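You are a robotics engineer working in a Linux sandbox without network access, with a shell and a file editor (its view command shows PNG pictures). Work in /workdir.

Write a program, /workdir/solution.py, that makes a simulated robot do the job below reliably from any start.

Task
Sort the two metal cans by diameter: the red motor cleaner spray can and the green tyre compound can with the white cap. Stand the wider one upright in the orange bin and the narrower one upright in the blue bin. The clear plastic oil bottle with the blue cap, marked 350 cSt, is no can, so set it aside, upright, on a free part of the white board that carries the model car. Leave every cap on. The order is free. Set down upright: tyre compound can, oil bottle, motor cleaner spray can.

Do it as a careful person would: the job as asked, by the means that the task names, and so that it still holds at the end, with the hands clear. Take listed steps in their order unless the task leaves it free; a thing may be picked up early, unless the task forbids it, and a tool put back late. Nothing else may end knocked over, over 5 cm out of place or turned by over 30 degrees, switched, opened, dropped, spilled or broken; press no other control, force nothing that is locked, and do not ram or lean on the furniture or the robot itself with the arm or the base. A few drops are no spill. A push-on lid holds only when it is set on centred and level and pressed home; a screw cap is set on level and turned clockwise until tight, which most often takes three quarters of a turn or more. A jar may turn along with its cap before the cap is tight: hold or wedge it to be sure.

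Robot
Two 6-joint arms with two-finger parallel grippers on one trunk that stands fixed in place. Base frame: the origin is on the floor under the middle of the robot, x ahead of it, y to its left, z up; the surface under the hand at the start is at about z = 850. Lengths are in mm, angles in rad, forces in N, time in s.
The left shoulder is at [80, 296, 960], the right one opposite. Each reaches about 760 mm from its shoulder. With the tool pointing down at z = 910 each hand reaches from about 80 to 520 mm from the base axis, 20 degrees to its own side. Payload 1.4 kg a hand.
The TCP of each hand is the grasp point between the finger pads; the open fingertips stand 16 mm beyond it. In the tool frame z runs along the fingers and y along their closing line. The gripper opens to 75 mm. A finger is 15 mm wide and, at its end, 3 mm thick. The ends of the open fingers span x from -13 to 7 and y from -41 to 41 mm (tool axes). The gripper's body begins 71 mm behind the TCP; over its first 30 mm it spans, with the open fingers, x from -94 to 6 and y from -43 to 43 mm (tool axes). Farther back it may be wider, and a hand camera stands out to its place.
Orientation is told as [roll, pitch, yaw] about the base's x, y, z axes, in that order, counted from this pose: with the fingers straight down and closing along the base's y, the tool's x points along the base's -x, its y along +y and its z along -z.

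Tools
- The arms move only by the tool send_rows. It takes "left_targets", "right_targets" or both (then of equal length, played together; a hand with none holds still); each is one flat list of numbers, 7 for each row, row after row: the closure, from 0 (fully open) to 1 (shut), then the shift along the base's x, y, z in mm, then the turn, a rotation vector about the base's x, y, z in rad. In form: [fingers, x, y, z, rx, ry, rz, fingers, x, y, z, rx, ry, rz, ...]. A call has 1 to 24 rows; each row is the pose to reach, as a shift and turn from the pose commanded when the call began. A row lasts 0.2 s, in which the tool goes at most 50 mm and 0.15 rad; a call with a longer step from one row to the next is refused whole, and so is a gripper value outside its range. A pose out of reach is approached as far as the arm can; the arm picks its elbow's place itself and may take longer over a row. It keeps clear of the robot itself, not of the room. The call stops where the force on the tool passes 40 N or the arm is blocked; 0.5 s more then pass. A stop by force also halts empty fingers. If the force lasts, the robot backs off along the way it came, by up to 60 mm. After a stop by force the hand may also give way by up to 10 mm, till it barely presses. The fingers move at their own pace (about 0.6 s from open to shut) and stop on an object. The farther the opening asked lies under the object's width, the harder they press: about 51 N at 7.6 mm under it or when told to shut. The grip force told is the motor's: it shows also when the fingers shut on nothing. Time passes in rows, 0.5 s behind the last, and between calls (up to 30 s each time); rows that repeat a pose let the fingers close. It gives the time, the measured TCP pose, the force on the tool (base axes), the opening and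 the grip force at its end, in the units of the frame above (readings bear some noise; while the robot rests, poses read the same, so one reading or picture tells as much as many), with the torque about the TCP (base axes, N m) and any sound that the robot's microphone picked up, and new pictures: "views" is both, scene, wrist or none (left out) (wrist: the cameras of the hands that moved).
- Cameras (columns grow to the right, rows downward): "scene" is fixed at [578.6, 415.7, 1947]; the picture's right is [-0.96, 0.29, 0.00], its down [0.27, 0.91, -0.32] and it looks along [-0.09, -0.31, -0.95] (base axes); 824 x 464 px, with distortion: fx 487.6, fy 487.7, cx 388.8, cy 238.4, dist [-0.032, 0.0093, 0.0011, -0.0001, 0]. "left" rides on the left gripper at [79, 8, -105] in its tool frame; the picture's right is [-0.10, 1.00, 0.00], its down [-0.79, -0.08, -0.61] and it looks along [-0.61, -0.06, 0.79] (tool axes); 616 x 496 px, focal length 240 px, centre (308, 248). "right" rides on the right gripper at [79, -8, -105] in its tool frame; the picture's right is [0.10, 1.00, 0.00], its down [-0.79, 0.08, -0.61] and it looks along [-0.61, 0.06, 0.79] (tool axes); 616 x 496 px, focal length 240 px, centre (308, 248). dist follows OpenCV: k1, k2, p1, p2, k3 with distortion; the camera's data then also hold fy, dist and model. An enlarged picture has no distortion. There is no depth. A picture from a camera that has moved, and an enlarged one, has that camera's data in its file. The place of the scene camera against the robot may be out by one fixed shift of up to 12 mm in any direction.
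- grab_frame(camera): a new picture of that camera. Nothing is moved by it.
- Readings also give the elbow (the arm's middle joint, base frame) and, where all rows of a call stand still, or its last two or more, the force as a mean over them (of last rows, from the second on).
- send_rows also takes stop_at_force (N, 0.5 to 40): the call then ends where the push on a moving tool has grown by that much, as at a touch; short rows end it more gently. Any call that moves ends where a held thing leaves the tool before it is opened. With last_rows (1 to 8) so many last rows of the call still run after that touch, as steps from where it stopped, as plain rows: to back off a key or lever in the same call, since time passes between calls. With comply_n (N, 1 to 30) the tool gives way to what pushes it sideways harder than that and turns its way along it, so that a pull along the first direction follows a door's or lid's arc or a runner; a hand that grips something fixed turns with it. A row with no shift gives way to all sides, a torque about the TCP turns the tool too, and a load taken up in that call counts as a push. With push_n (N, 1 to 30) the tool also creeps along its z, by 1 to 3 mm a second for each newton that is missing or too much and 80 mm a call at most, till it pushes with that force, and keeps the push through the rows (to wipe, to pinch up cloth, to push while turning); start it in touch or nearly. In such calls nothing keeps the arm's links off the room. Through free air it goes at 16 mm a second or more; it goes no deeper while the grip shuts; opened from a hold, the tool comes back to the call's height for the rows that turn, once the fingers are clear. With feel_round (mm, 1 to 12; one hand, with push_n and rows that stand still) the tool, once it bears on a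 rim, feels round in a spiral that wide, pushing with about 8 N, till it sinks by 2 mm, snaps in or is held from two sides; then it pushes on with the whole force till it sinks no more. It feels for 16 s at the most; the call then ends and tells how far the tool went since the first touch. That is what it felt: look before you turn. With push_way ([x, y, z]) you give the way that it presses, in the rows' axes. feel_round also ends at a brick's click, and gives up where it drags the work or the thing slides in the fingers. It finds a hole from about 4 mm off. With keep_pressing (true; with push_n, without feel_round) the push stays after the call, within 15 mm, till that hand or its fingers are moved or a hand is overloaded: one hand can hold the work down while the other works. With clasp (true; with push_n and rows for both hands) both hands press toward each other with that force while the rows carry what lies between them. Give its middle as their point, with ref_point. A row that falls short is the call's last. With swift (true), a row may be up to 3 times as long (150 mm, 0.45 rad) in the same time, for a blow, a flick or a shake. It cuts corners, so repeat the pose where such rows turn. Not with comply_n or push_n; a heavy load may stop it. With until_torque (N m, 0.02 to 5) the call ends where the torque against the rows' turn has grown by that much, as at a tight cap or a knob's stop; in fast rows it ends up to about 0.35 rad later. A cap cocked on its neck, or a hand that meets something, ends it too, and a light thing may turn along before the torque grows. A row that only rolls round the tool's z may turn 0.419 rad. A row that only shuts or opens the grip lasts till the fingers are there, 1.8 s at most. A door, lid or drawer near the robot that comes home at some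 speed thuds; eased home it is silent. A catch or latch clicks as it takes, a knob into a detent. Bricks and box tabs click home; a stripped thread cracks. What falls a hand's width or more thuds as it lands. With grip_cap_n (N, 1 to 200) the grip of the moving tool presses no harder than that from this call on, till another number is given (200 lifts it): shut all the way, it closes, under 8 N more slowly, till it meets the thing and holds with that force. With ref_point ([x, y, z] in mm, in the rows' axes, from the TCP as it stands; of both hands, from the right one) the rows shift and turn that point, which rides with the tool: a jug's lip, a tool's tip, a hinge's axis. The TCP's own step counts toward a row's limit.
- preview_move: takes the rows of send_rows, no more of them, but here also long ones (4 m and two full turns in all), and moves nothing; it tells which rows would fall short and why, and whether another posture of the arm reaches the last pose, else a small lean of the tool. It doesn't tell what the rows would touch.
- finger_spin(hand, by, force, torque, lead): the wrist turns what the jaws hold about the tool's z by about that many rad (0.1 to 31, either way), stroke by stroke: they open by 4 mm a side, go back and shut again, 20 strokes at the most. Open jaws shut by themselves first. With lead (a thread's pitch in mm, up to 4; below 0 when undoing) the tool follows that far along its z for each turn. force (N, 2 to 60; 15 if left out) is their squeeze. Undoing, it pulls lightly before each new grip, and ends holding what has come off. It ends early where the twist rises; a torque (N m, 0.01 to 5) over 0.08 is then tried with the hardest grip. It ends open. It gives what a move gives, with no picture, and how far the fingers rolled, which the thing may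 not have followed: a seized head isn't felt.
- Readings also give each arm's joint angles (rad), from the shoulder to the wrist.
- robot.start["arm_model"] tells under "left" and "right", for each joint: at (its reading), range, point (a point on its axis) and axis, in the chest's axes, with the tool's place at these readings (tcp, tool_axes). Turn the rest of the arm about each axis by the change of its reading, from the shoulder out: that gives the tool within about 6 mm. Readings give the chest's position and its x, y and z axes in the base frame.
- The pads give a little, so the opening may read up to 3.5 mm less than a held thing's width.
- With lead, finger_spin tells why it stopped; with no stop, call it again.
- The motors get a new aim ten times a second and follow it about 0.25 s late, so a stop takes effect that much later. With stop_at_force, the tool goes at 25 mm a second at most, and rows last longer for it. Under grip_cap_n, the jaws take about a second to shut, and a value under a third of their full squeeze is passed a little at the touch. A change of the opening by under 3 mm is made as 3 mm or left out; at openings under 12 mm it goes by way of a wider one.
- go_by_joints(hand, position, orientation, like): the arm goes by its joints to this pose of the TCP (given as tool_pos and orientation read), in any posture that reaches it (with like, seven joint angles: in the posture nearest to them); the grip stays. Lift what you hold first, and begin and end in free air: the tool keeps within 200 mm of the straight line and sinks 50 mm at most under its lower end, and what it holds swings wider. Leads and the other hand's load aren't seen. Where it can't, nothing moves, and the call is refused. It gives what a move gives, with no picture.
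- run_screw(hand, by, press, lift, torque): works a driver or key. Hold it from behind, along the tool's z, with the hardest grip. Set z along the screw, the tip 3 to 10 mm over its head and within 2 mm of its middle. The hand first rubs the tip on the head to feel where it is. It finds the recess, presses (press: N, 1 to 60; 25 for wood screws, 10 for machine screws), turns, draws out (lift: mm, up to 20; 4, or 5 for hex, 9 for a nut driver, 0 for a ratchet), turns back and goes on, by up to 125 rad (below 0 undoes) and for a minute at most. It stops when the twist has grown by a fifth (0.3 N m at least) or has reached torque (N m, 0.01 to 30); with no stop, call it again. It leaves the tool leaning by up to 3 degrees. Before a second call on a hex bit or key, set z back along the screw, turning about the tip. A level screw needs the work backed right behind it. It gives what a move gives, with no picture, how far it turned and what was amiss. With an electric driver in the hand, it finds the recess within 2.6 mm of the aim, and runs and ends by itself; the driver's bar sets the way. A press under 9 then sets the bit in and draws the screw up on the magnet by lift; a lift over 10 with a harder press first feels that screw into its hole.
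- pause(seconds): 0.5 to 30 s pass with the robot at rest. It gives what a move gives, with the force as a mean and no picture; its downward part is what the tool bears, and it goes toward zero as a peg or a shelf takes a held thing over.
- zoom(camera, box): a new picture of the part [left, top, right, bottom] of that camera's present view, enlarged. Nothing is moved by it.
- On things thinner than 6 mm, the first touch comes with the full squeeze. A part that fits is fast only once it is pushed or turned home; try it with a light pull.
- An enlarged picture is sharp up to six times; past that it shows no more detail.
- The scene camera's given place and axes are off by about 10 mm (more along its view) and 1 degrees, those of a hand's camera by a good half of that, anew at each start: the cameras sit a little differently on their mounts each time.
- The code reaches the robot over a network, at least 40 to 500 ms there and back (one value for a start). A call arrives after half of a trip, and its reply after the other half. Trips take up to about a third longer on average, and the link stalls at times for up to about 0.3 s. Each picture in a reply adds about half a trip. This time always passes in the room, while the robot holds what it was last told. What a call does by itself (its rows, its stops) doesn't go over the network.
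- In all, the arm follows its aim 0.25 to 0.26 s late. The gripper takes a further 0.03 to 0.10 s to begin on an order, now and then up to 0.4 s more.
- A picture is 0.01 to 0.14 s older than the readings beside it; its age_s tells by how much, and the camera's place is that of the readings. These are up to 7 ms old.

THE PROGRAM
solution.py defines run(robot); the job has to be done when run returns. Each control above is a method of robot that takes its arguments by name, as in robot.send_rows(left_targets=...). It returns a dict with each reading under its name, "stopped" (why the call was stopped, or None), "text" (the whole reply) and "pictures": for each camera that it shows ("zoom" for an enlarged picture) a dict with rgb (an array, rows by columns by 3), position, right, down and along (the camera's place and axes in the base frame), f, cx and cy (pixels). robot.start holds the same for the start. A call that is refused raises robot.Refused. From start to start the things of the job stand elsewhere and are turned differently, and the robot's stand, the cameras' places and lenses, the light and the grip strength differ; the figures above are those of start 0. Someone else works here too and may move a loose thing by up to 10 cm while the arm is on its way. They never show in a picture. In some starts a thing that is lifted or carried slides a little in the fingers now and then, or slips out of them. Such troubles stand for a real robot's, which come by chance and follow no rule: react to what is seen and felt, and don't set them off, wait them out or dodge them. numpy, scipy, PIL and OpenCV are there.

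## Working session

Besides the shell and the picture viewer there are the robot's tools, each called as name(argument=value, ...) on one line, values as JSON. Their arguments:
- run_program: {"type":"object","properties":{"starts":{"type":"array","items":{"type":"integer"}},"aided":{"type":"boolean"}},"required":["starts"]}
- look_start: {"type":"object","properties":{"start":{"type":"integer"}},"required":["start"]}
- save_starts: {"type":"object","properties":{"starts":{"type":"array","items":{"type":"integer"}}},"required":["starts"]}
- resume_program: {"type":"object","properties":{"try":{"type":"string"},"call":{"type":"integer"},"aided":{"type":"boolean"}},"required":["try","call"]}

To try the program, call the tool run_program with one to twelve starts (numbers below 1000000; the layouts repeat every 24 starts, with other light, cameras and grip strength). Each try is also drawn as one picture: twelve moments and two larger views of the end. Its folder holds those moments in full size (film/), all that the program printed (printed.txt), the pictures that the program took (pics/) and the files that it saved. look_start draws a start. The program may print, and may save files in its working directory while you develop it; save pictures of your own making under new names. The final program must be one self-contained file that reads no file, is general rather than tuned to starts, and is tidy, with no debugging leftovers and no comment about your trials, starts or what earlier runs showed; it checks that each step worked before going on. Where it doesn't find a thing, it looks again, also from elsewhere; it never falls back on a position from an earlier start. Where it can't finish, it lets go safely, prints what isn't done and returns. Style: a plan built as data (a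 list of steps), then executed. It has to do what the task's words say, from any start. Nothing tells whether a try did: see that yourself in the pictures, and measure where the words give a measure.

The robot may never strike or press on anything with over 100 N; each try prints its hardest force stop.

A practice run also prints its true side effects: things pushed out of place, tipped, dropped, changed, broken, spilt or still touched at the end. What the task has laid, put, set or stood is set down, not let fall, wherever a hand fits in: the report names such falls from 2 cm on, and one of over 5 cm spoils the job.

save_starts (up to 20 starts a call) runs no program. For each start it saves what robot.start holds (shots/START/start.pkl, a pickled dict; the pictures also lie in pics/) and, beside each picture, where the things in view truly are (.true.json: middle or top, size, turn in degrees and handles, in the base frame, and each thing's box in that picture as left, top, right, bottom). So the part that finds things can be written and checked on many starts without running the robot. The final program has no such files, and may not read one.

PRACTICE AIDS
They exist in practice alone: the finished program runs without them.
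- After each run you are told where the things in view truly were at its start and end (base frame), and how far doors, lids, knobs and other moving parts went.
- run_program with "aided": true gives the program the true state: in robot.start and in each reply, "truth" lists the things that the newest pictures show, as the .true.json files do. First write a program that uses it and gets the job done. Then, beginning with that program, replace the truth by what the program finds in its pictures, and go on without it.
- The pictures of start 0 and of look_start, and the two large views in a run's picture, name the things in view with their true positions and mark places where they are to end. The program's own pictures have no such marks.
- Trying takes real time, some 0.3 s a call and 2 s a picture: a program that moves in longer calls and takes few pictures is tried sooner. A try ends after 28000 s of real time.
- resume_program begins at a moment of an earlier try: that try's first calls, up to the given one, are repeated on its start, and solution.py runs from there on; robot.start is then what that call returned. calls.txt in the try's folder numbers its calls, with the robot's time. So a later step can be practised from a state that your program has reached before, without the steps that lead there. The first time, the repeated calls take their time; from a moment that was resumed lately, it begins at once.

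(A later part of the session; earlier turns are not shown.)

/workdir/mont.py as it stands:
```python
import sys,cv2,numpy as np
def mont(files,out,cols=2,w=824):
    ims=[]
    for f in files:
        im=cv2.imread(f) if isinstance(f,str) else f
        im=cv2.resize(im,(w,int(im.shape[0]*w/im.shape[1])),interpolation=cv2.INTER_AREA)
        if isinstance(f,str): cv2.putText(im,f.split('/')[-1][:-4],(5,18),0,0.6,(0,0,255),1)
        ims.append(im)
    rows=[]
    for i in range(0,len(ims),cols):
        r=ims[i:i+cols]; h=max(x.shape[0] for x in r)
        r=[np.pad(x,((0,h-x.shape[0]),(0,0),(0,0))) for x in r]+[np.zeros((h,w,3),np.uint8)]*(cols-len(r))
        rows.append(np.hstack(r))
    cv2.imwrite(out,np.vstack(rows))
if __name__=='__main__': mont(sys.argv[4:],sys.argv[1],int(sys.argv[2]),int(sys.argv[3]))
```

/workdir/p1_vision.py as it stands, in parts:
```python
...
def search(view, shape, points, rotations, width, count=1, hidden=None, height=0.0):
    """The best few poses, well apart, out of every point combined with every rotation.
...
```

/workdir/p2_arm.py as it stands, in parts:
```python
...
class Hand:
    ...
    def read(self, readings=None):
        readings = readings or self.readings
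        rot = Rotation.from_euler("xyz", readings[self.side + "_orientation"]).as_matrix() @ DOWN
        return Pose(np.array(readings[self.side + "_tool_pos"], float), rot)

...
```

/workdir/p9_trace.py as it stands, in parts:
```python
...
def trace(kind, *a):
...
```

View /workdir/runs/014_start16/film.png

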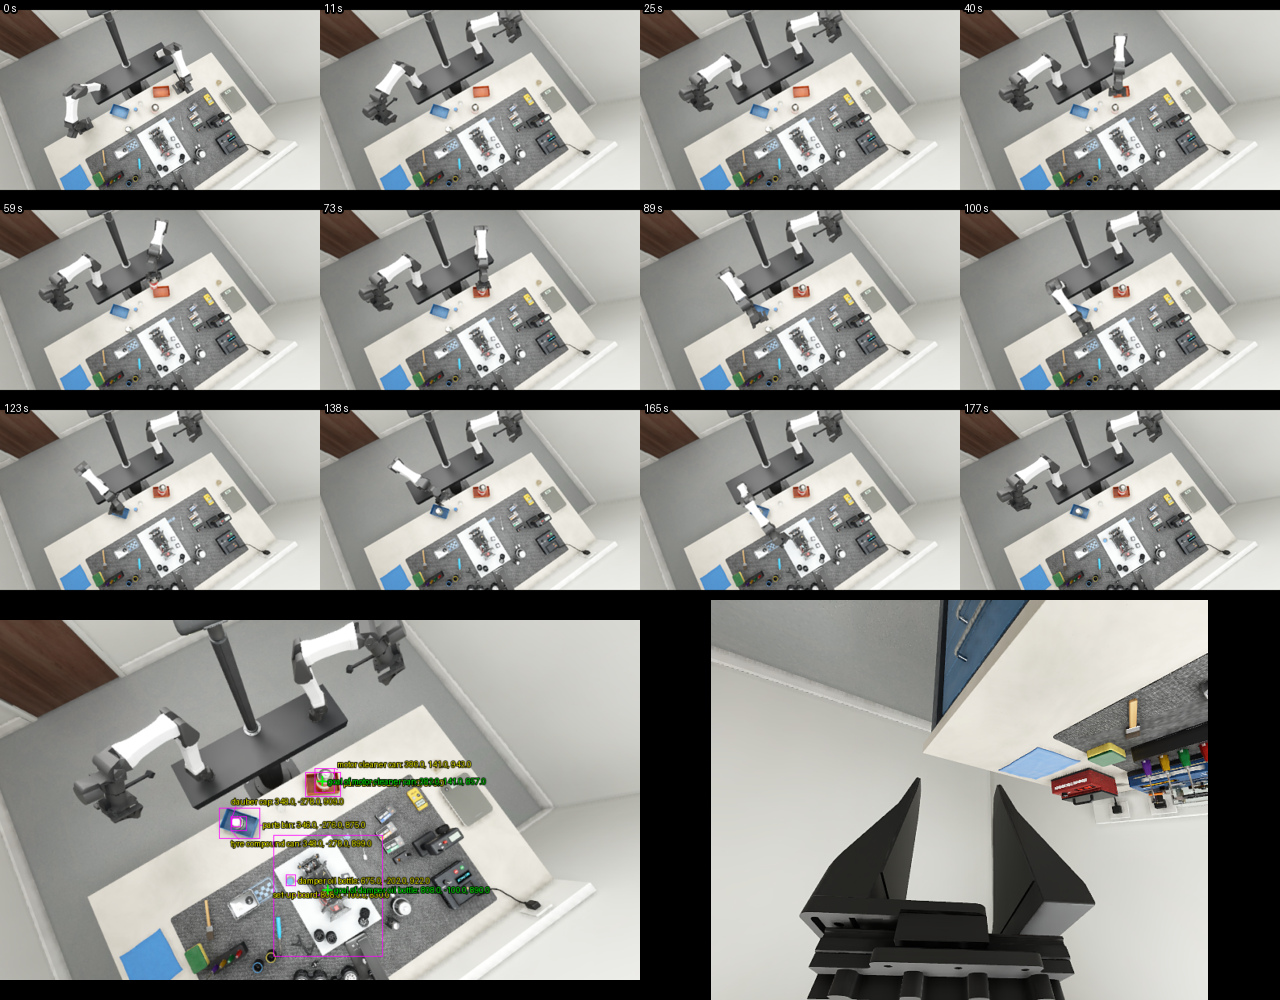

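run_program(starts=[19,20,21,22,23,0,2,4,8,14], aided=true)

```text
start 19: the program ran to its end; ended at 190 s after 176 calls; force stops 0; side effects: none; picture: runs/015_start19/film.png
truly, at the start (base frame, mm): tyre compound can middle [527.0, 20.0, 897.0], turned -90.0 degrees; parts bin middle [389.0, -107.0, 875.0], turned 18.0 degrees; damper oil bottle middle [444.0, 153.0, 905.0], turned 167.0 degrees; set-up board middle [808.0, 200.0, 860.0], turned -90.0 degrees; motor cleaner can middle [489.0, 325.0, 939.0], turned 103.0 degrees; parts bin middle [387.0, 471.0, 875.0], turned 107.0 degrees; measuring cup middle [380.0, 220.0, 879.0], turned -90.0 degrees; oil bottle cap middle [444.0, 153.0, 955.0], turned 167.0 degrees; spray button middle [489.0, 325.0, 1037.0], slid to -0.0 (shut 0.0, open 3.0); dusting brush middle [638.0, -294.0, 858.0], turned -20.0 degrees; tools drawer middle [481.0, -400.0, 652.0], slid to 0.0 (shut 0.0, open 380.0); spur gear middle [660.0, -154.0, 859.0], turned -90.0 degrees; parts tray middle [660.0, -130.0, 863.0], turned -90.0 degrees; spur gear middle [660.0, -104.0, 859.0], turned -90.0 degrees; dauber cap middle [526.0, 20.0, 907.0], turned -90.0 degrees; rear axle middle [649.0, 192.0, 904.0], turned to 0.0 degrees (shut 0.0, open 360.0)
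truly, at the end (base frame, mm): tyre compound can middle [395.0, -103.0, 899.0], turned -90.0 degrees; parts bin middle [392.0, -105.0, 875.0], turned 19.0 degrees; damper oil bottle middle [656.0, 308.0, 922.0], turned 155.0 degrees; set-up board middle [808.0, 200.0, 860.0], turned -90.0 degrees; motor cleaner can middle [387.0, 475.0, 943.0], turned 131.0 degrees; parts bin middle [389.0, 472.0, 875.0], turned 107.0 degrees; spray button middle [387.0, 475.0, 1041.0], slid to -0.0 (shut 0.0, open 3.0); measuring cup middle [380.0, 220.0, 879.0], turned -90.0 degrees
truly, parts that move: spray button slides from 0 (shut) to 3 (open) mm: -0 at the start, -0 to -0 on the way, -0 at the end; tools drawer slides from 0 (shut) to 380 (open) mm: 0 at the start, 0 to 0 on the way, 0 at the end; rear axle turns from 0 (shut) to 360 (open) degrees: 0 at the start, 0 to 0 on the way, 0 at the end; wheel hub turns from 0 (shut) to 360 (open) degrees: 0 at the start, 0 to 0 on the way, 0 at the end; pinion gear turns from 0 (shut) to 360 (open) degrees: -0 at the start, -0 to -0 on the way, -0 at the end; lap timer reset key slides from 0 (shut) to 1 (open) mm: -0 at the start, -0 to -0 on the way, -0 at the end
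Setback: the oil bottle is not where it was.
Done: the motor cleaner spray can (67 mm across) stands in its place, the orange bin.
Done: the tyre compound can (52 mm across) stands in its place, the blue bin.
Done: the oil bottle (37 mm across) stands in its place, the white board.

start 20: the program ran to its end; ended at 402 s after 272 calls; force stops 0; side effects: none; picture: runs/015_start20/film.png
truly, at the start (base frame, mm): tyre compound can middle [527.0, -80.0, 897.0], turned -90.0 degrees; parts bin middle [346.0, -185.0, 875.0], turned 56.0 degrees; damper oil bottle middle [448.0, 87.0, 905.0], turned 171.0 degrees; set-up board middle [808.0, 100.0, 860.0], turned -90.0 degrees; motor cleaner can middle [521.0, 262.0, 941.0], turned 90.0 degrees; parts bin middle [369.0, 292.0, 875.0], turned 66.0 degrees; measuring cup middle [380.0, 120.0, 879.0], turned -90.0 degrees; oil bottle cap middle [448.0, 87.0, 955.0], turned 171.0 degrees; spray button middle [516.0, 262.0, 1038.0], slid to -0.0 (shut 0.0, open 3.0); rear axle middle [649.0, 92.0, 904.0], turned to 0.0 degrees (shut 0.0, open 360.0); wheel hub middle [649.0, 54.0, 904.0], turned to 0.0 degrees (shut 0.0, open 360.0); dauber cap middle [526.0, -80.0, 907.0], turned -90.0 degrees; pinion gear middle [671.0, 67.0, 907.0], turned to -0.0 degrees (shut 0.0, open 360.0); tools drawer middle [481.0, -500.0, 652.0], slid to 0.0 (shut 0.0, open 380.0); dusting brush middle [638.0, -394.0, 858.0], turned -20.0 degrees; spur gear middle [660.0, -254.0, 859.0], turned -90.0 degrees
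truly, at the end (base frame, mm): tyre compound can middle [353.0, -181.0, 899.0], turned 5.0 degrees; parts bin middle [347.0, -184.0, 875.0], turned 56.0 degrees; damper oil bottle middle [650.0, 201.0, 922.0], turned 126.0 degrees; set-up board middle [808.0, 100.0, 860.0], turned -90.0 degrees; motor cleaner can middle [375.0, 292.0, 943.0], turned 89.0 degrees; parts bin middle [370.0, 292.0, 875.0], turned 66.0 degrees; spray button middle [375.0, 292.0, 1041.0], slid to -0.0 (shut 0.0, open 3.0)
truly, parts that move: spray button slides from 0 (shut) to 3 (open) mm: -0 at the start, -0 to -0 on the way, -0 at the end; rear axle turns from 0 (shut) to 360 (open) degrees: 0 at the start, 0 to 0 on the way, 0 at the end; wheel hub turns from 0 (shut) to 360 (open) degrees: 0 at the start, 0 to 0 on the way, 0 at the end; pinion gear turns from 0 (shut) to 360 (open) degrees: -0 at the start, -0 to -0 on the way, -0 at the end; tools drawer slides from 0 (shut) to 380 (open) mm: 0 at the start, 0 to 0 on the way, 0 at the end
Setback: the tyre compound can slipped out of the hand.
Setback: the tyre compound can is not where it was.
Done: the motor cleaner spray can (66 mm across) stands in its place, the orange bin.
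Done: the tyre compound can (52 mm across) stands in its place, the blue bin.
Done: the oil bottle (37 mm across) stands in its place, the white board.

start 21: the program ran to its end; ended at 197 s after 149 calls; force stops 0; side effects: none; picture: runs/015_start21/film.png
truly, at the start (base frame, mm): tyre compound can middle [527.0, -280.0, 897.0], turned -90.0 degrees; parts bin middle [409.0, -250.0, 875.0], turned 93.0 degrees; damper oil bottle middle [451.0, -107.0, 905.0], turned -41.0 degrees; set-up board middle [808.0, -100.0, 860.0], turned -90.0 degrees; motor cleaner can middle [515.0, 40.0, 939.0], turned -90.0 degrees; parts bin middle [380.0, 156.0, 875.0], turned 154.0 degrees; battery pack middle [650.0, 320.0, 862.0], turned -83.0 degrees; lap timer reset key middle [658.0, 477.0, 866.0], slid to -0.0 (shut 0.0, open 1.0); spray button middle [515.0, 40.0, 1037.0], slid to -0.0 (shut 0.0, open 3.0); battery pack middle [718.0, 275.0, 862.0], turned -86.0 degrees; tools drawer middle [481.0, -700.0, 652.0], slid to 0.0 (shut 0.0, open 380.0); lap timer start key middle [658.0, 503.0, 866.0], slid to -0.0 (shut 0.0, open 1.0); pocket lap timer middle [670.0, 490.0, 859.0], turned -90.0 degrees; cleaning swab middle [715.0, 152.0, 855.0], turned -22.0 degrees; dusting brush middle [638.0, -594.0, 858.0], turned -20.0 degrees; dauber cap middle [526.0, -280.0, 907.0], turned -90.0 degrees
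truly, at the end (base frame, mm): tyre compound can middle [410.0, -247.0, 899.0], turned -10.0 degrees; parts bin middle [409.0, -250.0, 875.0], turned 93.0 degrees; damper oil bottle middle [657.0, -205.0, 922.0], turned -52.0 degrees; set-up board middle [808.0, -100.0, 860.0], turned -90.0 degrees; motor cleaner can middle [387.0, 155.0, 943.0], turned -78.0 degrees; parts bin middle [384.0, 154.0, 875.0], turned 155.0 degrees; dauber cap middle [410.0, -247.0, 909.0], turned -10.0 degrees; spray button middle [387.0, 155.0, 1041.0], slid to -0.0 (shut 0.0, open 3.0)
truly, parts that move: lap timer reset key slides from 0 (shut) to 1 (open) mm: -0 at the start, -0 to -0 on the way, -0 at the end; spray button slides from 0 (shut) to 3 (open) mm: -0 at the start, -0 to -0 on the way, -0 at the end; tools drawer slides from 0 (shut) to 380 (open) mm: 0 at the start, 0 to 0 on the way, 0 at the end; lap timer start key slides from 0 (shut) to 1 (open) mm: -0 at the start, -0 to -0 on the way, -0 at the end; rear axle turns from 0 (shut) to 360 (open) degrees: 0 at the start, 0 to 0 on the way, 0 at the end; wheel hub turns from 0 (shut) to 360 (open) degrees: 0 at the start, 0 to 0 on the way, 0 at the end; pinion gear turns from 0 (shut) to 360 (open) degrees: -0 at the start, -0 to -0 on the way, -0 at the end
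Done: the motor cleaner spray can (66 mm across) stands in its place, the orange bin.
Done: the tyre compound can (52 mm across) stands in its place, the blue bin.
Done: the oil bottle (38 mm across) stands in its place, the white board.

start 22: the program ran to its end; ended at 179 s after 163 calls; force stops 0; side effects: none; picture: runs/015_start22/film.png
truly, at the start (base frame, mm): tyre compound can middle [527.0, -80.0, 897.0], turned -90.0 degrees; parts bin middle [349.0, -70.0, 875.0], turned 53.0 degrees; damper oil bottle middle [510.0, 207.0, 905.0], turned -47.0 degrees; set-up board middle [808.0, 100.0, 860.0], turned -90.0 degrees; motor cleaner can middle [514.0, 288.0, 939.0], turned 85.0 degrees; parts bin middle [376.0, 267.0, 875.0], turned -48.0 degrees; spray button middle [514.0, 288.0, 1037.0], slid to -0.0 (shut 0.0, open 3.0); oil bottle cap middle [510.0, 207.0, 955.0], turned -47.0 degrees; dauber cap middle [526.0, -80.0, 907.0], turned -90.0 degrees; spur gear middle [660.0, -254.0, 859.0], turned -90.0 degrees; dusting brush middle [638.0, -394.0, 858.0], turned -20.0 degrees; parts tray middle [660.0, -230.0, 863.0], turned -90.0 degrees; spur gear middle [660.0, -204.0, 859.0], turned -90.0 degrees; measuring cup middle [380.0, 120.0, 879.0], turned -90.0 degrees; battery pack middle [650.0, 520.0, 862.0], turned -83.0 degrees; battery pack middle [718.0, 475.0, 862.0], turned -86.0 degrees
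truly, at the end (base frame, mm): tyre compound can middle [355.0, -65.0, 899.0], turned -69.0 degrees; parts bin middle [351.0, -68.0, 875.0], turned 52.0 degrees; damper oil bottle middle [650.0, 207.0, 922.0], turned -73.0 degrees; set-up board middle [808.0, 100.0, 860.0], turned -90.0 degrees; motor cleaner can middle [383.0, 266.0, 943.0], turned 73.0 degrees; parts bin middle [379.0, 267.0, 875.0], turned -48.0 degrees; spray button middle [383.0, 266.0, 1041.0], slid to -0.0 (shut 0.0, open 3.0)
truly, parts that move: spray button slides from 0 (shut) to 3 (open) mm: -0 at the start, -0 to -0 on the way, -0 at the end; rear axle turns from 0 (shut) to 360 (open) degrees: 0 at the start, 0 to 0 on the way, 0 at the end; wheel hub turns from 0 (shut) to 360 (open) degrees: 0 at the start, 0 to 0 on the way, 0 at the end; pinion gear turns from 0 (shut) to 360 (open) degrees: -0 at the start, -0 to -0 on the way, -0 at the end
Done: the motor cleaner spray can (66 mm across) stands in its place, the orange bin.
Done: the tyre compound can (53 mm across) stands in its place, the blue bin.
Done: the oil bottle (37 mm across) stands in its place, the white board.

start 23: the program ran to its end; ended at 223 s after 163 calls; force stops 0; side effects: none; picture: runs/015_start23/film.png
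truly, at the start (base frame, mm): tyre compound can middle [527.0, -80.0, 897.0], turned -90.0 degrees; parts bin middle [422.0, -130.0, 875.0], turned -174.0 degrees; damper oil bottle middle [470.0, -18.0, 905.0], turned 5.0 degrees; set-up board middle [808.0, 100.0, 860.0], turned -90.0 degrees; motor cleaner can middle [515.0, 240.0, 939.0], turned -90.0 degrees; parts bin middle [353.0, 246.0, 875.0], turned 75.0 degrees; measuring cup middle [380.0, 120.0, 879.0], turned -90.0 degrees; dauber cap middle [526.0, -80.0, 907.0], turned -90.0 degrees; spray button middle [515.0, 240.0, 1037.0], slid to -0.0 (shut 0.0, open 3.0); spur gear middle [660.0, -254.0, 859.0], turned -90.0 degrees; parts tray middle [660.0, -230.0, 863.0], turned -90.0 degrees; spur gear middle [660.0, -204.0, 859.0], turned -90.0 degrees; oil bottle cap middle [470.0, -18.0, 955.0], turned 5.0 degrees; rear axle middle [649.0, 92.0, 904.0], turned to 0.0 degrees (shut 0.0, open 360.0); sponge middle [750.0, -500.0, 869.0]; battery pack middle [650.0, 520.0, 862.0], turned -83.0 degrees
truly, at the end (base frame, mm): tyre compound can middle [430.0, -126.0, 899.0], turned -89.0 degrees; parts bin middle [425.0, -129.0, 875.0], turned -174.0 degrees; damper oil bottle middle [648.0, 203.0, 922.0], turned 53.0 degrees; set-up board middle [808.0, 100.0, 860.0], turned -90.0 degrees; motor cleaner can middle [355.0, 245.0, 943.0], turned -93.0 degrees; parts bin middle [355.0, 246.0, 875.0], turned 74.0 degrees; spray button middle [355.0, 245.0, 1041.0], slid to -0.0 (shut 0.0, open 3.0)
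truly, parts that move: spray button slides from 0 (shut) to 3 (open) mm: -0 at the start, -0 to -0 on the way, -0 at the end; rear axle turns from 0 (shut) to 360 (open) degrees: 0 at the start, 0 to 0 on the way, 0 at the end; wheel hub turns from 0 (shut) to 360 (open) degrees: 0 at the start, 0 to 0 on the way, 0 at the end; pinion gear turns from 0 (shut) to 360 (open) degrees: -0 at the start, -0 to -0 on the way, -0 at the end; lap timer reset key slides from 0 (shut) to 1 (open) mm: -0 at the start, -0 to -0 on the way, -0 at the end
Done: the motor cleaner spray can (66 mm across) stands in its place, the orange bin.
Done: the tyre compound can (54 mm across) stands in its place, the blue bin.
Done: the oil bottle (38 mm across) stands in its place, the white board.

start 0: the program ran to its end; ended at 178 s after 161 calls; force stops 0; side effects: none; picture: runs/015_start0/film.png
truly, at the start (base frame, mm): tyre compound can middle [527.0, -30.0, 897.0], turned -90.0 degrees; parts bin middle [376.0, -71.0, 875.0], turned 170.0 degrees; damper oil bottle middle [482.0, 118.0, 905.0], turned -22.0 degrees; set-up board middle [808.0, 150.0, 860.0], turned -90.0 degrees; motor cleaner can middle [436.0, 276.0, 939.0], turned 75.0 degrees; parts bin middle [412.0, 442.0, 875.0], turned 19.0 degrees; spray button middle [436.0, 276.0, 1037.0], slid to -0.0 (shut 0.0, open 3.0); oil bottle cap middle [482.0, 118.0, 955.0], turned -22.0 degrees; dusting brush middle [638.0, -344.0, 858.0], turned -20.0 degrees; spur gear middle [660.0, -204.0, 859.0], turned -90.0 degrees; parts tray middle [660.0, -180.0, 863.0], turned -90.0 degrees; dauber cap middle [526.0, -30.0, 907.0], turned -90.0 degrees; spur gear middle [660.0, -154.0, 859.0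], turned -90.0 degrees; rear axle middle [649.0, 142.0, 904.0], turned to 0.0 degrees (shut 0.0, open 360.0); wheel hub middle [649.0, 104.0, 904.0], turned to 0.0 degrees (shut 0.0, open 360.0); sponge middle [750.0, -450.0, 869.0]
truly, at the end (base frame, mm): tyre compound can middle [380.0, -70.0, 899.0], turned -122.0 degrees; parts bin middle [377.0, -70.0, 875.0], turned 170.0 degrees; damper oil bottle middle [643.0, 263.0, 922.0], turned -11.0 degrees; set-up board middle [808.0, 150.0, 860.0], turned -90.0 degrees; motor cleaner can middle [418.0, 443.0, 943.0], turned 94.0 degrees; parts bin middle [415.0, 443.0, 875.0], turned 19.0 degrees; spray button middle [418.0, 443.0, 1041.0], slid to -0.0 (shut 0.0, open 3.0)
truly, parts that move: spray button slides from 0 (shut) to 3 (open) mm: -0 at the start, -0 to -0 on the way, -0 at the end; rear axle turns from 0 (shut) to 360 (open) degrees: 0 at the start, 0 to 0 on the way, 0 at the end; wheel hub turns from 0 (shut) to 360 (open) degrees: 0 at the start, 0 to 0 on the way, 0 at the end; tyres drawer slides from 0 (shut) to 380 (open) mm: 0 at the start, 0 to 0 on the way, 0 at the end; pinion gear turns from 0 (shut) to 360 (open) degrees: -0 at the start, -0 to -0 on the way, -0 at the end
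Done: the motor cleaner spray can (67 mm across) stands in its place, the orange bin.
Done: the tyre compound can (52 mm across) stands in its place, the blue bin.
Done: the oil bottle (39 mm across) stands in its place, the white board.

start 2: the program ran to its end; ended at 183 s after 159 calls; force stops 0; side effects: none; picture: runs/015_start2/film.png
truly, at the start (base frame, mm): tyre compound can middle [527.0, -80.0, 897.0], turned -90.0 degrees; parts bin middle [345.0, -77.0, 875.0], turned 155.0 degrees; damper oil bottle middle [527.0, 60.0, 905.0], turned 129.0 degrees; set-up board middle [808.0, 100.0, 860.0], turned -90.0 degrees; motor cleaner can middle [516.0, 145.0, 939.0], turned 8.0 degrees; parts bin middle [350.0, 278.0, 875.0], turned 164.0 degrees; measuring cup middle [380.0, 120.0, 879.0], turned -90.0 degrees; spray button middle [516.0, 145.0, 1037.0], slid to -0.0 (shut 0.0, open 3.0); cleaning swab middle [715.0, 352.0, 855.0], turned -22.0 degrees; dauber cap middle [526.0, -80.0, 907.0], turned -90.0 degrees; oil bottle cap middle [527.0, 60.0, 955.0], turned 129.0 degrees; rear axle middle [649.0, 92.0, 904.0], turned to 0.0 degrees (shut 0.0, open 360.0); battery pack middle [650.0, 520.0, 862.0], turned -83.0 degrees; spur gear middle [660.0, -254.0, 859.0], turned -90.0 degrees; dusting brush middle [638.0, -394.0, 858.0], turned -20.0 degrees; parts tray middle [660.0, -230.0, 863.0], turned -90.0 degrees
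truly, at the end (base frame, mm): tyre compound can middle [351.0, -75.0, 899.0], turned -111.0 degrees; parts bin middle [347.0, -75.0, 875.0], turned 155.0 degrees; damper oil bottle middle [647.0, 203.0, 922.0], turned 135.0 degrees; set-up board middle [808.0, 100.0, 860.0], turned -90.0 degrees; motor cleaner can middle [352.0, 279.0, 943.0], turned 34.0 degrees; parts bin middle [351.0, 278.0, 875.0], turned 164.0 degrees; spray button middle [352.0, 279.0, 1041.0], slid to -0.0 (shut 0.0, open 3.0)
truly, parts that move: spray button slides from 0 (shut) to 3 (open) mm: -0 at the start, -0 to -0 on the way, -0 at the end; rear axle turns from 0 (shut) to 360 (open) degrees: 0 at the start, 0 to 0 on the way, 0 at the end; wheel hub turns from 0 (shut) to 360 (open) degrees: 0 at the start, 0 to 0 on the way, 0 at the end; pinion gear turns from 0 (shut) to 360 (open) degrees: -0 at the start, -0 to -0 on the way, -0 at the end; lap timer reset key slides from 0 (shut) to 1 (open) mm: -0 at the start, -0 to -0 on the way, -0 at the end
Done: the motor cleaner spray can (66 mm across) stands in its place, the orange bin.
Done: the tyre compound can (54 mm across) stands in its place, the blue bin.
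Done: the oil bottle (38 mm across) stands in its place, the white board.

start 4: the program ran to its end; ended at 243 s after 152 calls; force stops 0; side effects: none; picture: runs/015_start4/film.png
truly, at the start (base frame, mm): tyre compound can middle [527.0, 20.0, 897.0], turned -90.0 degrees; parts bin middle [378.0, -91.0, 875.0], turned -142.0 degrees; damper oil bottle middle [376.0, 143.0, 905.0], turned -95.0 degrees; set-up board middle [808.0, 200.0, 860.0], turned -90.0 degrees; motor cleaner can middle [484.0, 251.0, 939.0], turned -6.0 degrees; parts bin middle [447.0, 466.0, 875.0], turned -80.0 degrees; measuring cup middle [380.0, 220.0, 879.0], turned -90.0 degrees; oil bottle cap middle [376.0, 143.0, 955.0], turned -95.0 degrees; spray button middle [484.0, 251.0, 1037.0], slid to -0.0 (shut 0.0, open 3.0); dusting brush middle [638.0, -294.0, 858.0], turned -20.0 degrees; tools drawer middle [481.0, -400.0, 652.0], slid to 0.0 (shut 0.0, open 380.0); spur gear middle [660.0, -154.0, 859.0], turned -90.0 degrees; parts tray middle [660.0, -130.0, 863.0], turned -90.0 degrees; spur gear middle [660.0, -104.0, 859.0], turned -90.0 degrees; dauber cap middle [526.0, 20.0, 907.0], turned -90.0 degrees; rear axle middle [649.0, 192.0, 904.0], turned to 0.0 degrees (shut 0.0, open 360.0)
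truly, at the end (base frame, mm): tyre compound can middle [385.0, -87.0, 899.0], turned -89.0 degrees; parts bin middle [379.0, -90.0, 875.0], turned -142.0 degrees; damper oil bottle middle [656.0, 306.0, 922.0], turned -72.0 degrees; set-up board middle [808.0, 200.0, 860.0], turned -90.0 degrees; motor cleaner can middle [452.0, 468.0, 943.0], turned 26.0 degrees; parts bin middle [449.0, 467.0, 875.0], turned -80.0 degrees; spray button middle [452.0, 468.0, 1041.0], slid to -0.0 (shut 0.0, open 3.0)
truly, parts that move: spray button slides from 0 (shut) to 3 (open) mm: -0 at the start, -0 to -0 on the way, -0 at the end; tools drawer slides from 0 (shut) to 380 (open) mm: 0 at the start, 0 to 0 on the way, 0 at the end; rear axle turns from 0 (shut) to 360 (open) degrees: 0 at the start, 0 to 0 on the way, 0 at the end; wheel hub turns from 0 (shut) to 360 (open) degrees: 0 at the start, 0 to 0 on the way, 0 at the end; pinion gear turns from 0 (shut) to 360 (open) degrees: -0 at the start, -0 to -0 on the way, -0 at the end
Done: the motor cleaner spray can (67 mm across) stands in its place, the orange bin.
Done: the tyre compound can (54 mm across) stands in its place, the blue bin.
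Done: the oil bottle (38 mm across) stands in its place, the white board.

start 8: the program ran to its end; ended at 186 s after 159 calls; force stops 0; side effects: none; picture: runs/015_start8/film.png
truly, at the start (base frame, mm): tyre compound can middle [527.0, -280.0, 897.0], turned -90.0 degrees; parts bin middle [356.0, -215.0, 875.0], turned 94.0 degrees; damper oil bottle middle [507.0, -150.0, 905.0], turned 90.0 degrees; set-up board middle [808.0, -100.0, 860.0], turned -90.0 degrees; motor cleaner can middle [500.0, 15.0, 939.0], turned 165.0 degrees; parts bin middle [418.0, 167.0, 875.0], turned 76.0 degrees; battery pack middle [650.0, 320.0, 862.0], turned -83.0 degrees; lap timer reset key middle [658.0, 477.0, 866.0], slid to -0.0 (shut 0.0, open 1.0); battery pack middle [718.0, 275.0, 862.0], turned -86.0 degrees; tools drawer middle [481.0, -700.0, 652.0], slid to 0.0 (shut 0.0, open 380.0); lap timer start key middle [658.0, 503.0, 866.0], slid to -0.0 (shut 0.0, open 1.0); pocket lap timer middle [670.0, 490.0, 859.0], turned -90.0 degrees; spray button middle [500.0, 15.0, 1037.0], slid to -0.0 (shut 0.0, open 3.0); cleaning swab middle [715.0, 152.0, 855.0], turned -22.0 degrees; dusting brush middle [638.0, -594.0, 858.0], turned -20.0 degrees; measuring cup middle [380.0, -80.0, 879.0], turned -90.0 degrees
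truly, at the end (base frame, mm): tyre compound can middle [357.0, -210.0, 899.0], turned 5.0 degrees; parts bin middle [356.0, -215.0, 875.0], turned 94.0 degrees; damper oil bottle middle [653.0, -199.0, 922.0], turned 78.0 degrees; set-up board middle [808.0, -100.0, 860.0], turned -90.0 degrees; motor cleaner can middle [422.0, 167.0, 943.0], turned 177.0 degrees; parts bin middle [419.0, 166.0, 875.0], turned 76.0 degrees; dauber cap middle [357.0, -210.0, 909.0], turned 5.0 degrees
truly, parts that move: lap timer reset key slides from 0 (shut) to 1 (open) mm: -0 at the start, -0 to -0 on the way, -0 at the end; tools drawer slides from 0 (shut) to 380 (open) mm: 0 at the start, 0 to 0 on the way, 0 at the end; lap timer start key slides from 0 (shut) to 1 (open) mm: -0 at the start, -0 to -0 on the way, -0 at the end; spray button slides from 0 (shut) to 3 (open) mm: -0 at the start, -0 to -0 on the way, -0 at the end; rear axle turns from 0 (shut) to 360 (open) degrees: 0 at the start, 0 to 0 on the way, 0 at the end; wheel hub turns from 0 (shut) to 360 (open) degrees: 0 at the start, 0 to 0 on the way, 0 at the end; pinion gear turns from 0 (shut) to 360 (open) degrees: -0 at the start, -0 to -0 on the way, -0 at the end
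Done: the motor cleaner spray can (66 mm across) stands in its place, the orange bin.
Done: the tyre compound can (52 mm across) stands in its place, the blue bin.
Done: the oil bottle (37 mm across) stands in its place, the white board.

start 14: the program ran to its end; ended at 212 s after 188 calls; force stops 0; side effects: none; picture: runs/015_start14/film.png
truly, at the start (base frame, mm): tyre compound can middle [527.0, 20.0, 897.0], turned -90.0 degrees; parts bin middle [415.0, -76.0, 875.0], turned -98.0 degrees; damper oil bottle middle [377.0, 144.0, 905.0], turned -164.0 degrees; set-up board middle [808.0, 200.0, 860.0], turned -90.0 degrees; motor cleaner can middle [497.0, 244.0, 939.0], turned 169.0 degrees; parts bin middle [418.0, 483.0, 875.0], turned 118.0 degrees; measuring cup middle [380.0, 220.0, 879.0], turned -90.0 degrees; oil bottle cap middle [377.0, 144.0, 955.0], turned -164.0 degrees; spray button middle [497.0, 244.0, 1037.0], slid to -0.0 (shut 0.0, open 3.0); dusting brush middle [638.0, -294.0, 858.0], turned -20.0 degrees; tools drawer middle [481.0, -400.0, 652.0], slid to 0.0 (shut 0.0, open 380.0); spur gear middle [660.0, -154.0, 859.0], turned -90.0 degrees; parts tray middle [660.0, -130.0, 863.0], turned -90.0 degrees; spur gear middle [660.0, -104.0, 859.0], turned -90.0 degrees; dauber cap middle [526.0, 20.0, 907.0], turned -90.0 degrees; rear axle middle [649.0, 192.0, 904.0], turned to 0.0 degrees (shut 0.0, open 360.0)
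truly, at the end (base frame, mm): tyre compound can middle [416.0, -80.0, 899.0], turned -134.0 degrees; parts bin middle [416.0, -77.0, 875.0], turned -98.0 degrees; damper oil bottle middle [660.0, 305.0, 922.0], turned -133.0 degrees; set-up board middle [808.0, 200.0, 860.0], turned -90.0 degrees; motor cleaner can middle [423.0, 484.0, 943.0], turned -145.0 degrees; parts bin middle [420.0, 484.0, 875.0], turned 118.0 degrees; spray button middle [423.0, 484.0, 1041.0], slid to -0.0 (shut 0.0, open 3.0)
truly, parts that move: spray button slides from 0 (shut) to 3 (open) mm: -0 at the start, -0 to -0 on the way, -0 at the end; tools drawer slides from 0 (shut) to 380 (open) mm: 0 at the start, 0 to 0 on the way, 0 at the end; rear axle turns from 0 (shut) to 360 (open) degrees: 0 at the start, 0 to 0 on the way, 0 at the end; wheel hub turns from 0 (shut) to 360 (open) degrees: 0 at the start, 0 to 0 on the way, 0 at the end; pinion gear turns from 0 (shut) to 360 (open) degrees: -0 at the start, -0 to -0 on the way, -0 at the end; lap timer reset key slides from 0 (shut) to 1 (open) mm: -0 at the start, -0 to -0 on the way, -0 at the end
Setback: stopped in row 4 (left hand): the held thing left the tool; the commanded pose is now the measured one.
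Done: the motor cleaner spray can (67 mm across) stands in its place, the orange bin.
Done: the tyre compound can (52 mm across) stands in its place, the blue bin.
Done: the oil bottle (40 mm across) stands in its place, the white board.
```

```bash
cd /workdir && cat > summ.py <<'EOF'
import sys,glob,re
for d in sorted(glob.glob('runs/%s_start*'%sys.argv[1]),key=lambda d:int(d.split('start')[1])):
    try: L=open(d+'/trace.txt').read().split('\n')
    except: print(d,'no trace'); continue
    ins=[l for l in L if l.startswith('inspect')]; ns=sum(l=='step survey' for l in L)
    si=[(l.split()[1],l.split()[2][:4],int(re.search(r'off (\d+)',l)[1]),float(re.search(r'score (\S+)',l)[1])) for l in L if l.startswith('sight')]
    lo=[(l.split()[1],float(l.split()[-1])) for l in L if l.startswith('load') and float(l.split()[-1])<0.4]
    F=max([sum(float(x)**2 for x in re.search(r'F \[(.*?)\]',l)[1].split(','))**.5 for l in L if l.startswith('send')]+[0])
    sb=[l[8:60] for l in L if l.startswith('SETBACK')]
    mv=[(re.search(r'cost (\S+)',l)[1]) for l in L if l.startswith('move')]
    print(d[5:],'surveys',ns,'extra',len(ins)-6*ns,'Fmax %.0f'%F,'cost',','.join(mv),'| sight',' '.join('%s:%s:%d:%.2f'%x for x in si if x[2]>22 or x[3]<0.36),'| load',' '.join('%s:%.2f'%x for x in lo),sb or '')
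EOF
python3 summ.py 015 | cut -c1-420
```

```text
015_start0 surveys 4 extra 15 Fmax 14 cost 0.6,4.6,6.7 | sight  | load  
015_start2 surveys 4 extra 15 Fmax 15 cost 0.9,5.8,19.0 | sight  | load  
015_start4 surveys 4 extra 15 Fmax 13 cost 0.4,2.8,10.8 | sight  | load  
015_start8 surveys 4 extra 15 Fmax 14 cost 0.4,15.2,7.2 | sight  | load  
015_start14 surveys 5 extra 15 Fmax 12 cost 0.6,6.7,6.7,5.0 | sight  | load 21:0.29 22:0.20 ['stopped in row 4 (left hand): the held thing left th']
015_start19 surveys 5 extra 16 Fmax 13 cost 0.7,17.3,2.0,17.4 | sight 17:oil:29:0.76 32:oil:30:0.77 39:whit:26:0.84 41:whit:25:0.84 | load  ['the oil bottle is not where it was']
015_start20 surveys 7 extra 28 Fmax 12 cost 0.7,3.5,22.0,119.8,119.8,3.2 | sight  | load 41:0.11 ['the tyre compound can slipped out of the hand', 'the tyre compound can is not where it was']
015_start21 surveys 4 extra 15 Fmax 15 cost 0.5,7.5,10.2 | sight  | load  
015_start22 surveys 4 extra 15 Fmax 13 cost 2.2,24.3,1.8 | sight  | load  
015_start23 surveys 4 extra 15 Fmax 15 cost 0.4,23.8,2.3 | sight  | load  
```

```bash
cd /workdir && n=$(grep -n "step lift tyre" runs/015_start20/trace.txt | head -1 | cut -d: -f1); tail -n +$n runs/015_start20/trace.txt | grep -v "^send\|^inspect [wmob]\|^spots\|^cups\|^miss\|^route\|step retire" | cut -c1-170 | head -100
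```

```text
step lift tyre compound can
truth ('tyre comp', [527.0, -83.0, 915.0], -90.0, 0)
truth ('tyre comp', [510.0, -157.0, 876.0], -6.0, 90)
SETBACK the tyre compound can slipped out of the hand
step put_back
step withdraw
step survey
inspect tyre compound can [542.68 -62.9  850.  ] [ 0.05 -0.01  1.  ] 0.01
inspect tyre compound can [318.39 284.   853.  ] [0. 0. 1.] 0.0
inspect tyre compound can [ 511.76 -137.52  850.02] [ 0.05 -0.04  1.  ] 0.16
inspect tyre compound can [545.84 293.65 850.  ] [ 0.02 -0.    1.  ] 0.11
inspect tyre compound can [606.1  274.27 850.01] [-0.    0.01  1.  ] -0.06
inspect tyre compound can [ 511.04 -115.93  875.73] [-0.11 -0.99  0.01] 0.85
inspect tyre compound can [ 504.7  -175.25  876.83] [ 0.11  0.99 -0.01] 0.58
inspect tyre compound can [ 511.   -115.89  875.74] [-0.11 -0.99  0.01] 0.85
inspect tyre compound can [ 514.86 -109.14  890.91] [-0.11 -0.99 -0.01] 0.85
inspect tyre compound can [300.09 276.21 865.99] [0.41 0.3  0.86] 0.12
step approach oil bottle
move left pitch 0.79 grasp [444.6  83.5 914.1] swing 1.1 target [637.8 198.5 866.8] cost 22.0 white board 898.0
sight 21 oil bottle off 19 [17.3 15.7 21.5] [ 3.9 -2.1 -0.2] score 0.79 err [ 17.5  -5.8 -12.7] [ 2.2 -0.7 -4.8]
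step grasp oil bottle
sight 22 oil bottle off 2 [-2.5  1.9 -3.7] [ 0.9  0.8 -0.1] score 0.81 err [ 14.4  -5.8 -14.7] [ 3.  -0.9 -5.7]
sight 23 oil bottle off 2 [-2.2 -0.5 -0.7] [ 0.2  0.6 -0. ] score 0.82 err [ 13.   -5.7 -14. ] [ 3.3 -1.2 -6.1]
sight 24 oil bottle off 2 [-2.2 -0.9 -0.5] [-0.2  0.6 -0. ] score 0.8 err [ 11.7  -5.9 -13.3] [ 3.3 -1.8 -6.2]
sight 25 oil bottle off 1 [-1.8 -1.  -0.8] [-0.4  0.8 -0. ] score 0.78 err [ 10.4  -5.8 -13.2] [ 3.4 -2.8 -6.3]
step lift oil bottle
truth ('damper oi', [445.0, 89.0, 919.0], 171.0, 2)
truth ('damper oi', [448.0, 87.0, 994.0], 171.0, 1)
load 26 oil bottle slid [ 0.2 -1.4  1.1] [-0.4  0.2  0. ] score 0.67
step carry oil bottle
truth ('damper oi', [601.0, 205.0, 1006.0], 126.0, 6)
load 27 oil bottle slid [-0.  -0.6 -1. ] [ 0.3  0.7 -0. ] score 0.65
sight 28 white boar off 14 [-11.4  -5.6  -7.2] [-3.3  1.6  0.6] score 0.82 err [ -1.1  -4.8 -13.1] [ 1.3 -3.7 -3.4]
truth ('damper oi', [637.0, 203.0, 946.0], 126.0, 4)
load 29 oil bottle slid [ 0.3  0.9 -0.3] [ 0.1 -0.5 -0. ] score 0.69
sight 30 white boar off 2 [ 0.6 -1.   3.4] [-1.4 -0.2 -0.5] score 0.81 err [ -0.6  -8.  -13.3] [ 0.  -3.2 -2.8]
step set_down oil bottle
truth ('damper oi', [645.0, 203.0, 924.0], 126.0, 6)
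load 31 oil bottle slid [0.4 0.3 0.4] [0.2 0.1 0. ] score 0.71
touch 10 23.17 [ 6.16 -0.8   0.98]
step withdraw
step survey
inspect tyre compound can [ 511.11 -115.76  876.08] [-0.11 -0.99  0.01] 0.85
step confirm oil bottle
step approach tyre compound can
move right pitch 0.86 grasp [ 505.2 -169.4  881.7] swing 1.18 target [ 490.  -152.2  850. ] cost 119.8 None 855.0
sight 32 tyre compo off 2 [-0.1 -1.6 -6.3] [-1.2 -0.4  0.5] score 0.48 err [ 3.   1.8 -4.3] [-0.1 -0.9  0.9]
step grasp tyre compound can
sight 33 tyre compo off 11 [  1.1 -11.4   4.5] [-0.8 -0.5  0. ] score 0.37 err [0.5 3.6 7.6] [-0.5 -1.7  1.3]
SETBACK the tyre compound can is not where it was
step put_back
step withdraw
step survey
inspect tyre compound can [ 511.12 -115.71  876.17] [-0.11 -0.99  0.01] 0.85
step approach tyre compound can
move right pitch 0.86 grasp [ 505.3 -169.3  881.7] swing 1.18 target [ 490.  -152.2  850. ] cost 119.8 None 855.0
sight 34 tyre compo off 0 [-0.  -0.4 -0.3] [-0.1  0.   0. ] score 0.48 err [ 2.9  1.8 -4.1] [-0.1 -1.   0.9]
step grasp tyre compound can
sight 35 tyre compo off 1 [ 0.7 -0.8 -0.4] [-0.2 -0.7  0.5] score 0.44 err [ 2.5  3.  -3.8] [-0.2 -1.2  1.7]
sight 36 tyre compo off 8 [ 3.1 -7.9  2.3] [-0.4  0.7 -2. ] score 0.52 err [0.  4.4 3.6] [-1.2 -1.7 -0.1]
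sight 37 tyre compo off 5 [-5.8  3.9 -1.8] [ 0.4 -1.5  3.8] score 0.48 err [ 0.4  2.5 -0.4] [ 0.7 -1.2  3.6]
sight 38 tyre compo off 6 [9.4 1.9 1.9] [ 3.   0.9 -5. ] score 0.46 err [ 1.7  6.9 -3.4] [-2.4  1.7 -0.6]
sight 39 tyre compo off 1 [-0.7 -0.5  5.3] [ 3.5 -0.7  0.7] score 0.4 err [ 2.9  6.9 -1.8] [-2.   5.3  0. ]
sight 40 tyre compo off 1 [-1.1 -0.7  0.9] [ 0.8 -0.3  0.7] score 0.38 err [ 2.5  6.5 -0.9] [-1.6  6.1  0.6]
step lift tyre compound can
truth ('tyre comp', [509.0, -158.0, 894.0], -8.0, 90)
truth ('tyre comp', [511.0, -158.0, 937.0], -8.0, 90)
load 41 tyre compo slid [  3.5 -13.   -3.2] [-2.2  0.  -2.6] score 0.11
step carry tyre compound can
truth ('tyre comp', [436.0, -177.0, 984.0], -15.0, 47)
truth ('tyre comp', [488.0, -151.0, 980.0], -7.0, 3)
truth ('tyre comp', [496.0, -148.0, 936.0], -7.0, 3)
load 42 tyre compo slid [  6.6 -18.6  -0.1] [-12.4  -3.6  -0.7] score 0.49
truth ('tyre comp', [491.0, -139.0, 928.0], -7.0, 12)
truth ('tyre comp', [490.0, -139.0, 938.0], -6.0, 14)
load 43 tyre compo slid [ 1.7 -0.7  0.2] [-0.2 -0.8  0.1] score 0.48
step set_down tyre compound can
truth ('tyre comp', [491.0, -139.0, 916.0], -6.0, 15)
load 44 tyre compo slid [-2.7  0.3  0.1] [-0.2  1.7  0.5] score 0.43
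touch 11 21.99 [-1.04  0.46 23.46]
truth ('tyre comp', [494.0, -139.0, 901.0], -4.0, 18)
load 45 tyre compo slid [ 0.5  1.3 -5.6] [2.3 0.7 0. ] score 0.46
touch 10 11.26 [2.55 1.39 6.71]
load 46 tyre compo slid [-1.4  1.1  0.2] [0.7 1.  0. ] score 0.44
touch 5 0.09 [1.5  2.23 6.86]
truth ('tyre comp', [490.0, -126.0, 895.0], -13.0, 0)
step withdraw
step survey
inspect tyre compound can [ 482.53 -128.32  849.97] [0.   0.01 1.  ] 0.78
inspect tyre compound can [ 482.48 -128.38  849.95] [0.01 0.01 1.  ] 0.78
inspect tyre compound can [318.39 284.   853.  ] [0. 0. 1.] 0.0
inspect tyre compound can [668.22 155.36 867.02] [-0.02 -0.    1.  ] 0.07
inspect tyre compound can [547.19 295.53 850.  ] [0. 0. 1.] 0.06
step confirm tyre compound can
step approach tyre compound can
move right pitch 0.59 grasp [ 482.8 -127.7  904. ] swing -0.01 target [ 343.3 -189.1  853. ] cost 3.2 blue bin 898.0
sight 47 tyre compo off 19 [-22.2  -0.5  -3.2] [-0.   3.5  0. ] score 0.64 err [-6.3  2.1  6.5] [-0.5  2.9 -0.1]
step grasp tyre compound can
sight 48 tyre compo off 3 [ 2.1  1.6 -0.8] [ 0.1  0.2 -0. ] score 0.67 err [-4.4  1.8  4.2] [-0.3  2.8 -0.3]
sight 49 tyre compo off 4 [ 3.3  2.7 -0.8] [0.1 0.3 0. ] score 0.7 err [-1.2  0.8  1.1] [-0.1  2.6 -0.4]
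```

View /workdir/runs/015_start20/film.png

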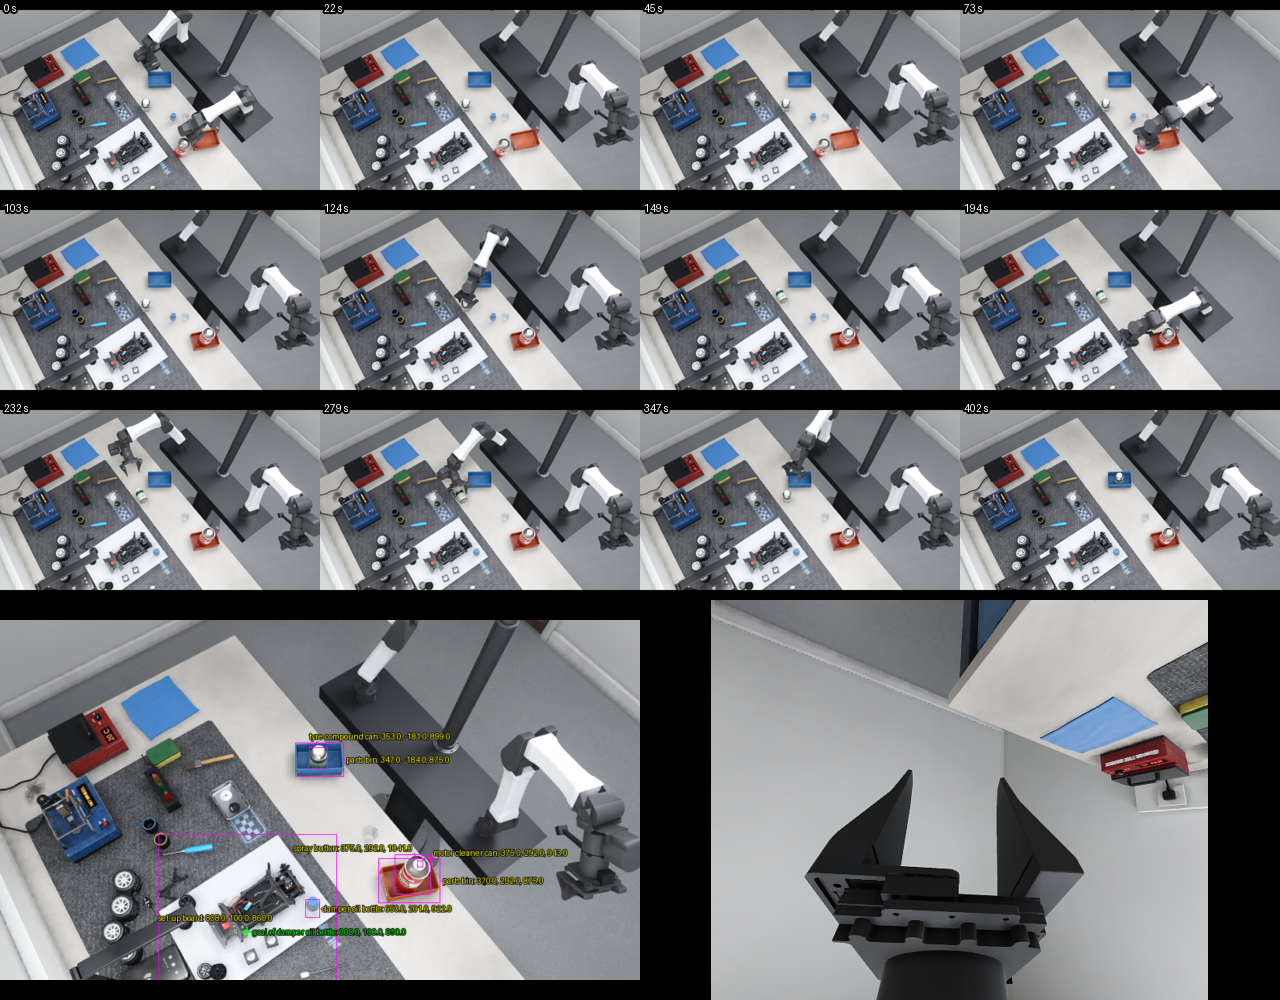

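```bash
cd /workdir && mkdir -p v && cd runs/015_start20 && python3 ../../mont.py ../../v/a.png 3 620 fit033* fit036* fit040* fit041* fit042* fit045*
```

```text
(no output)
```

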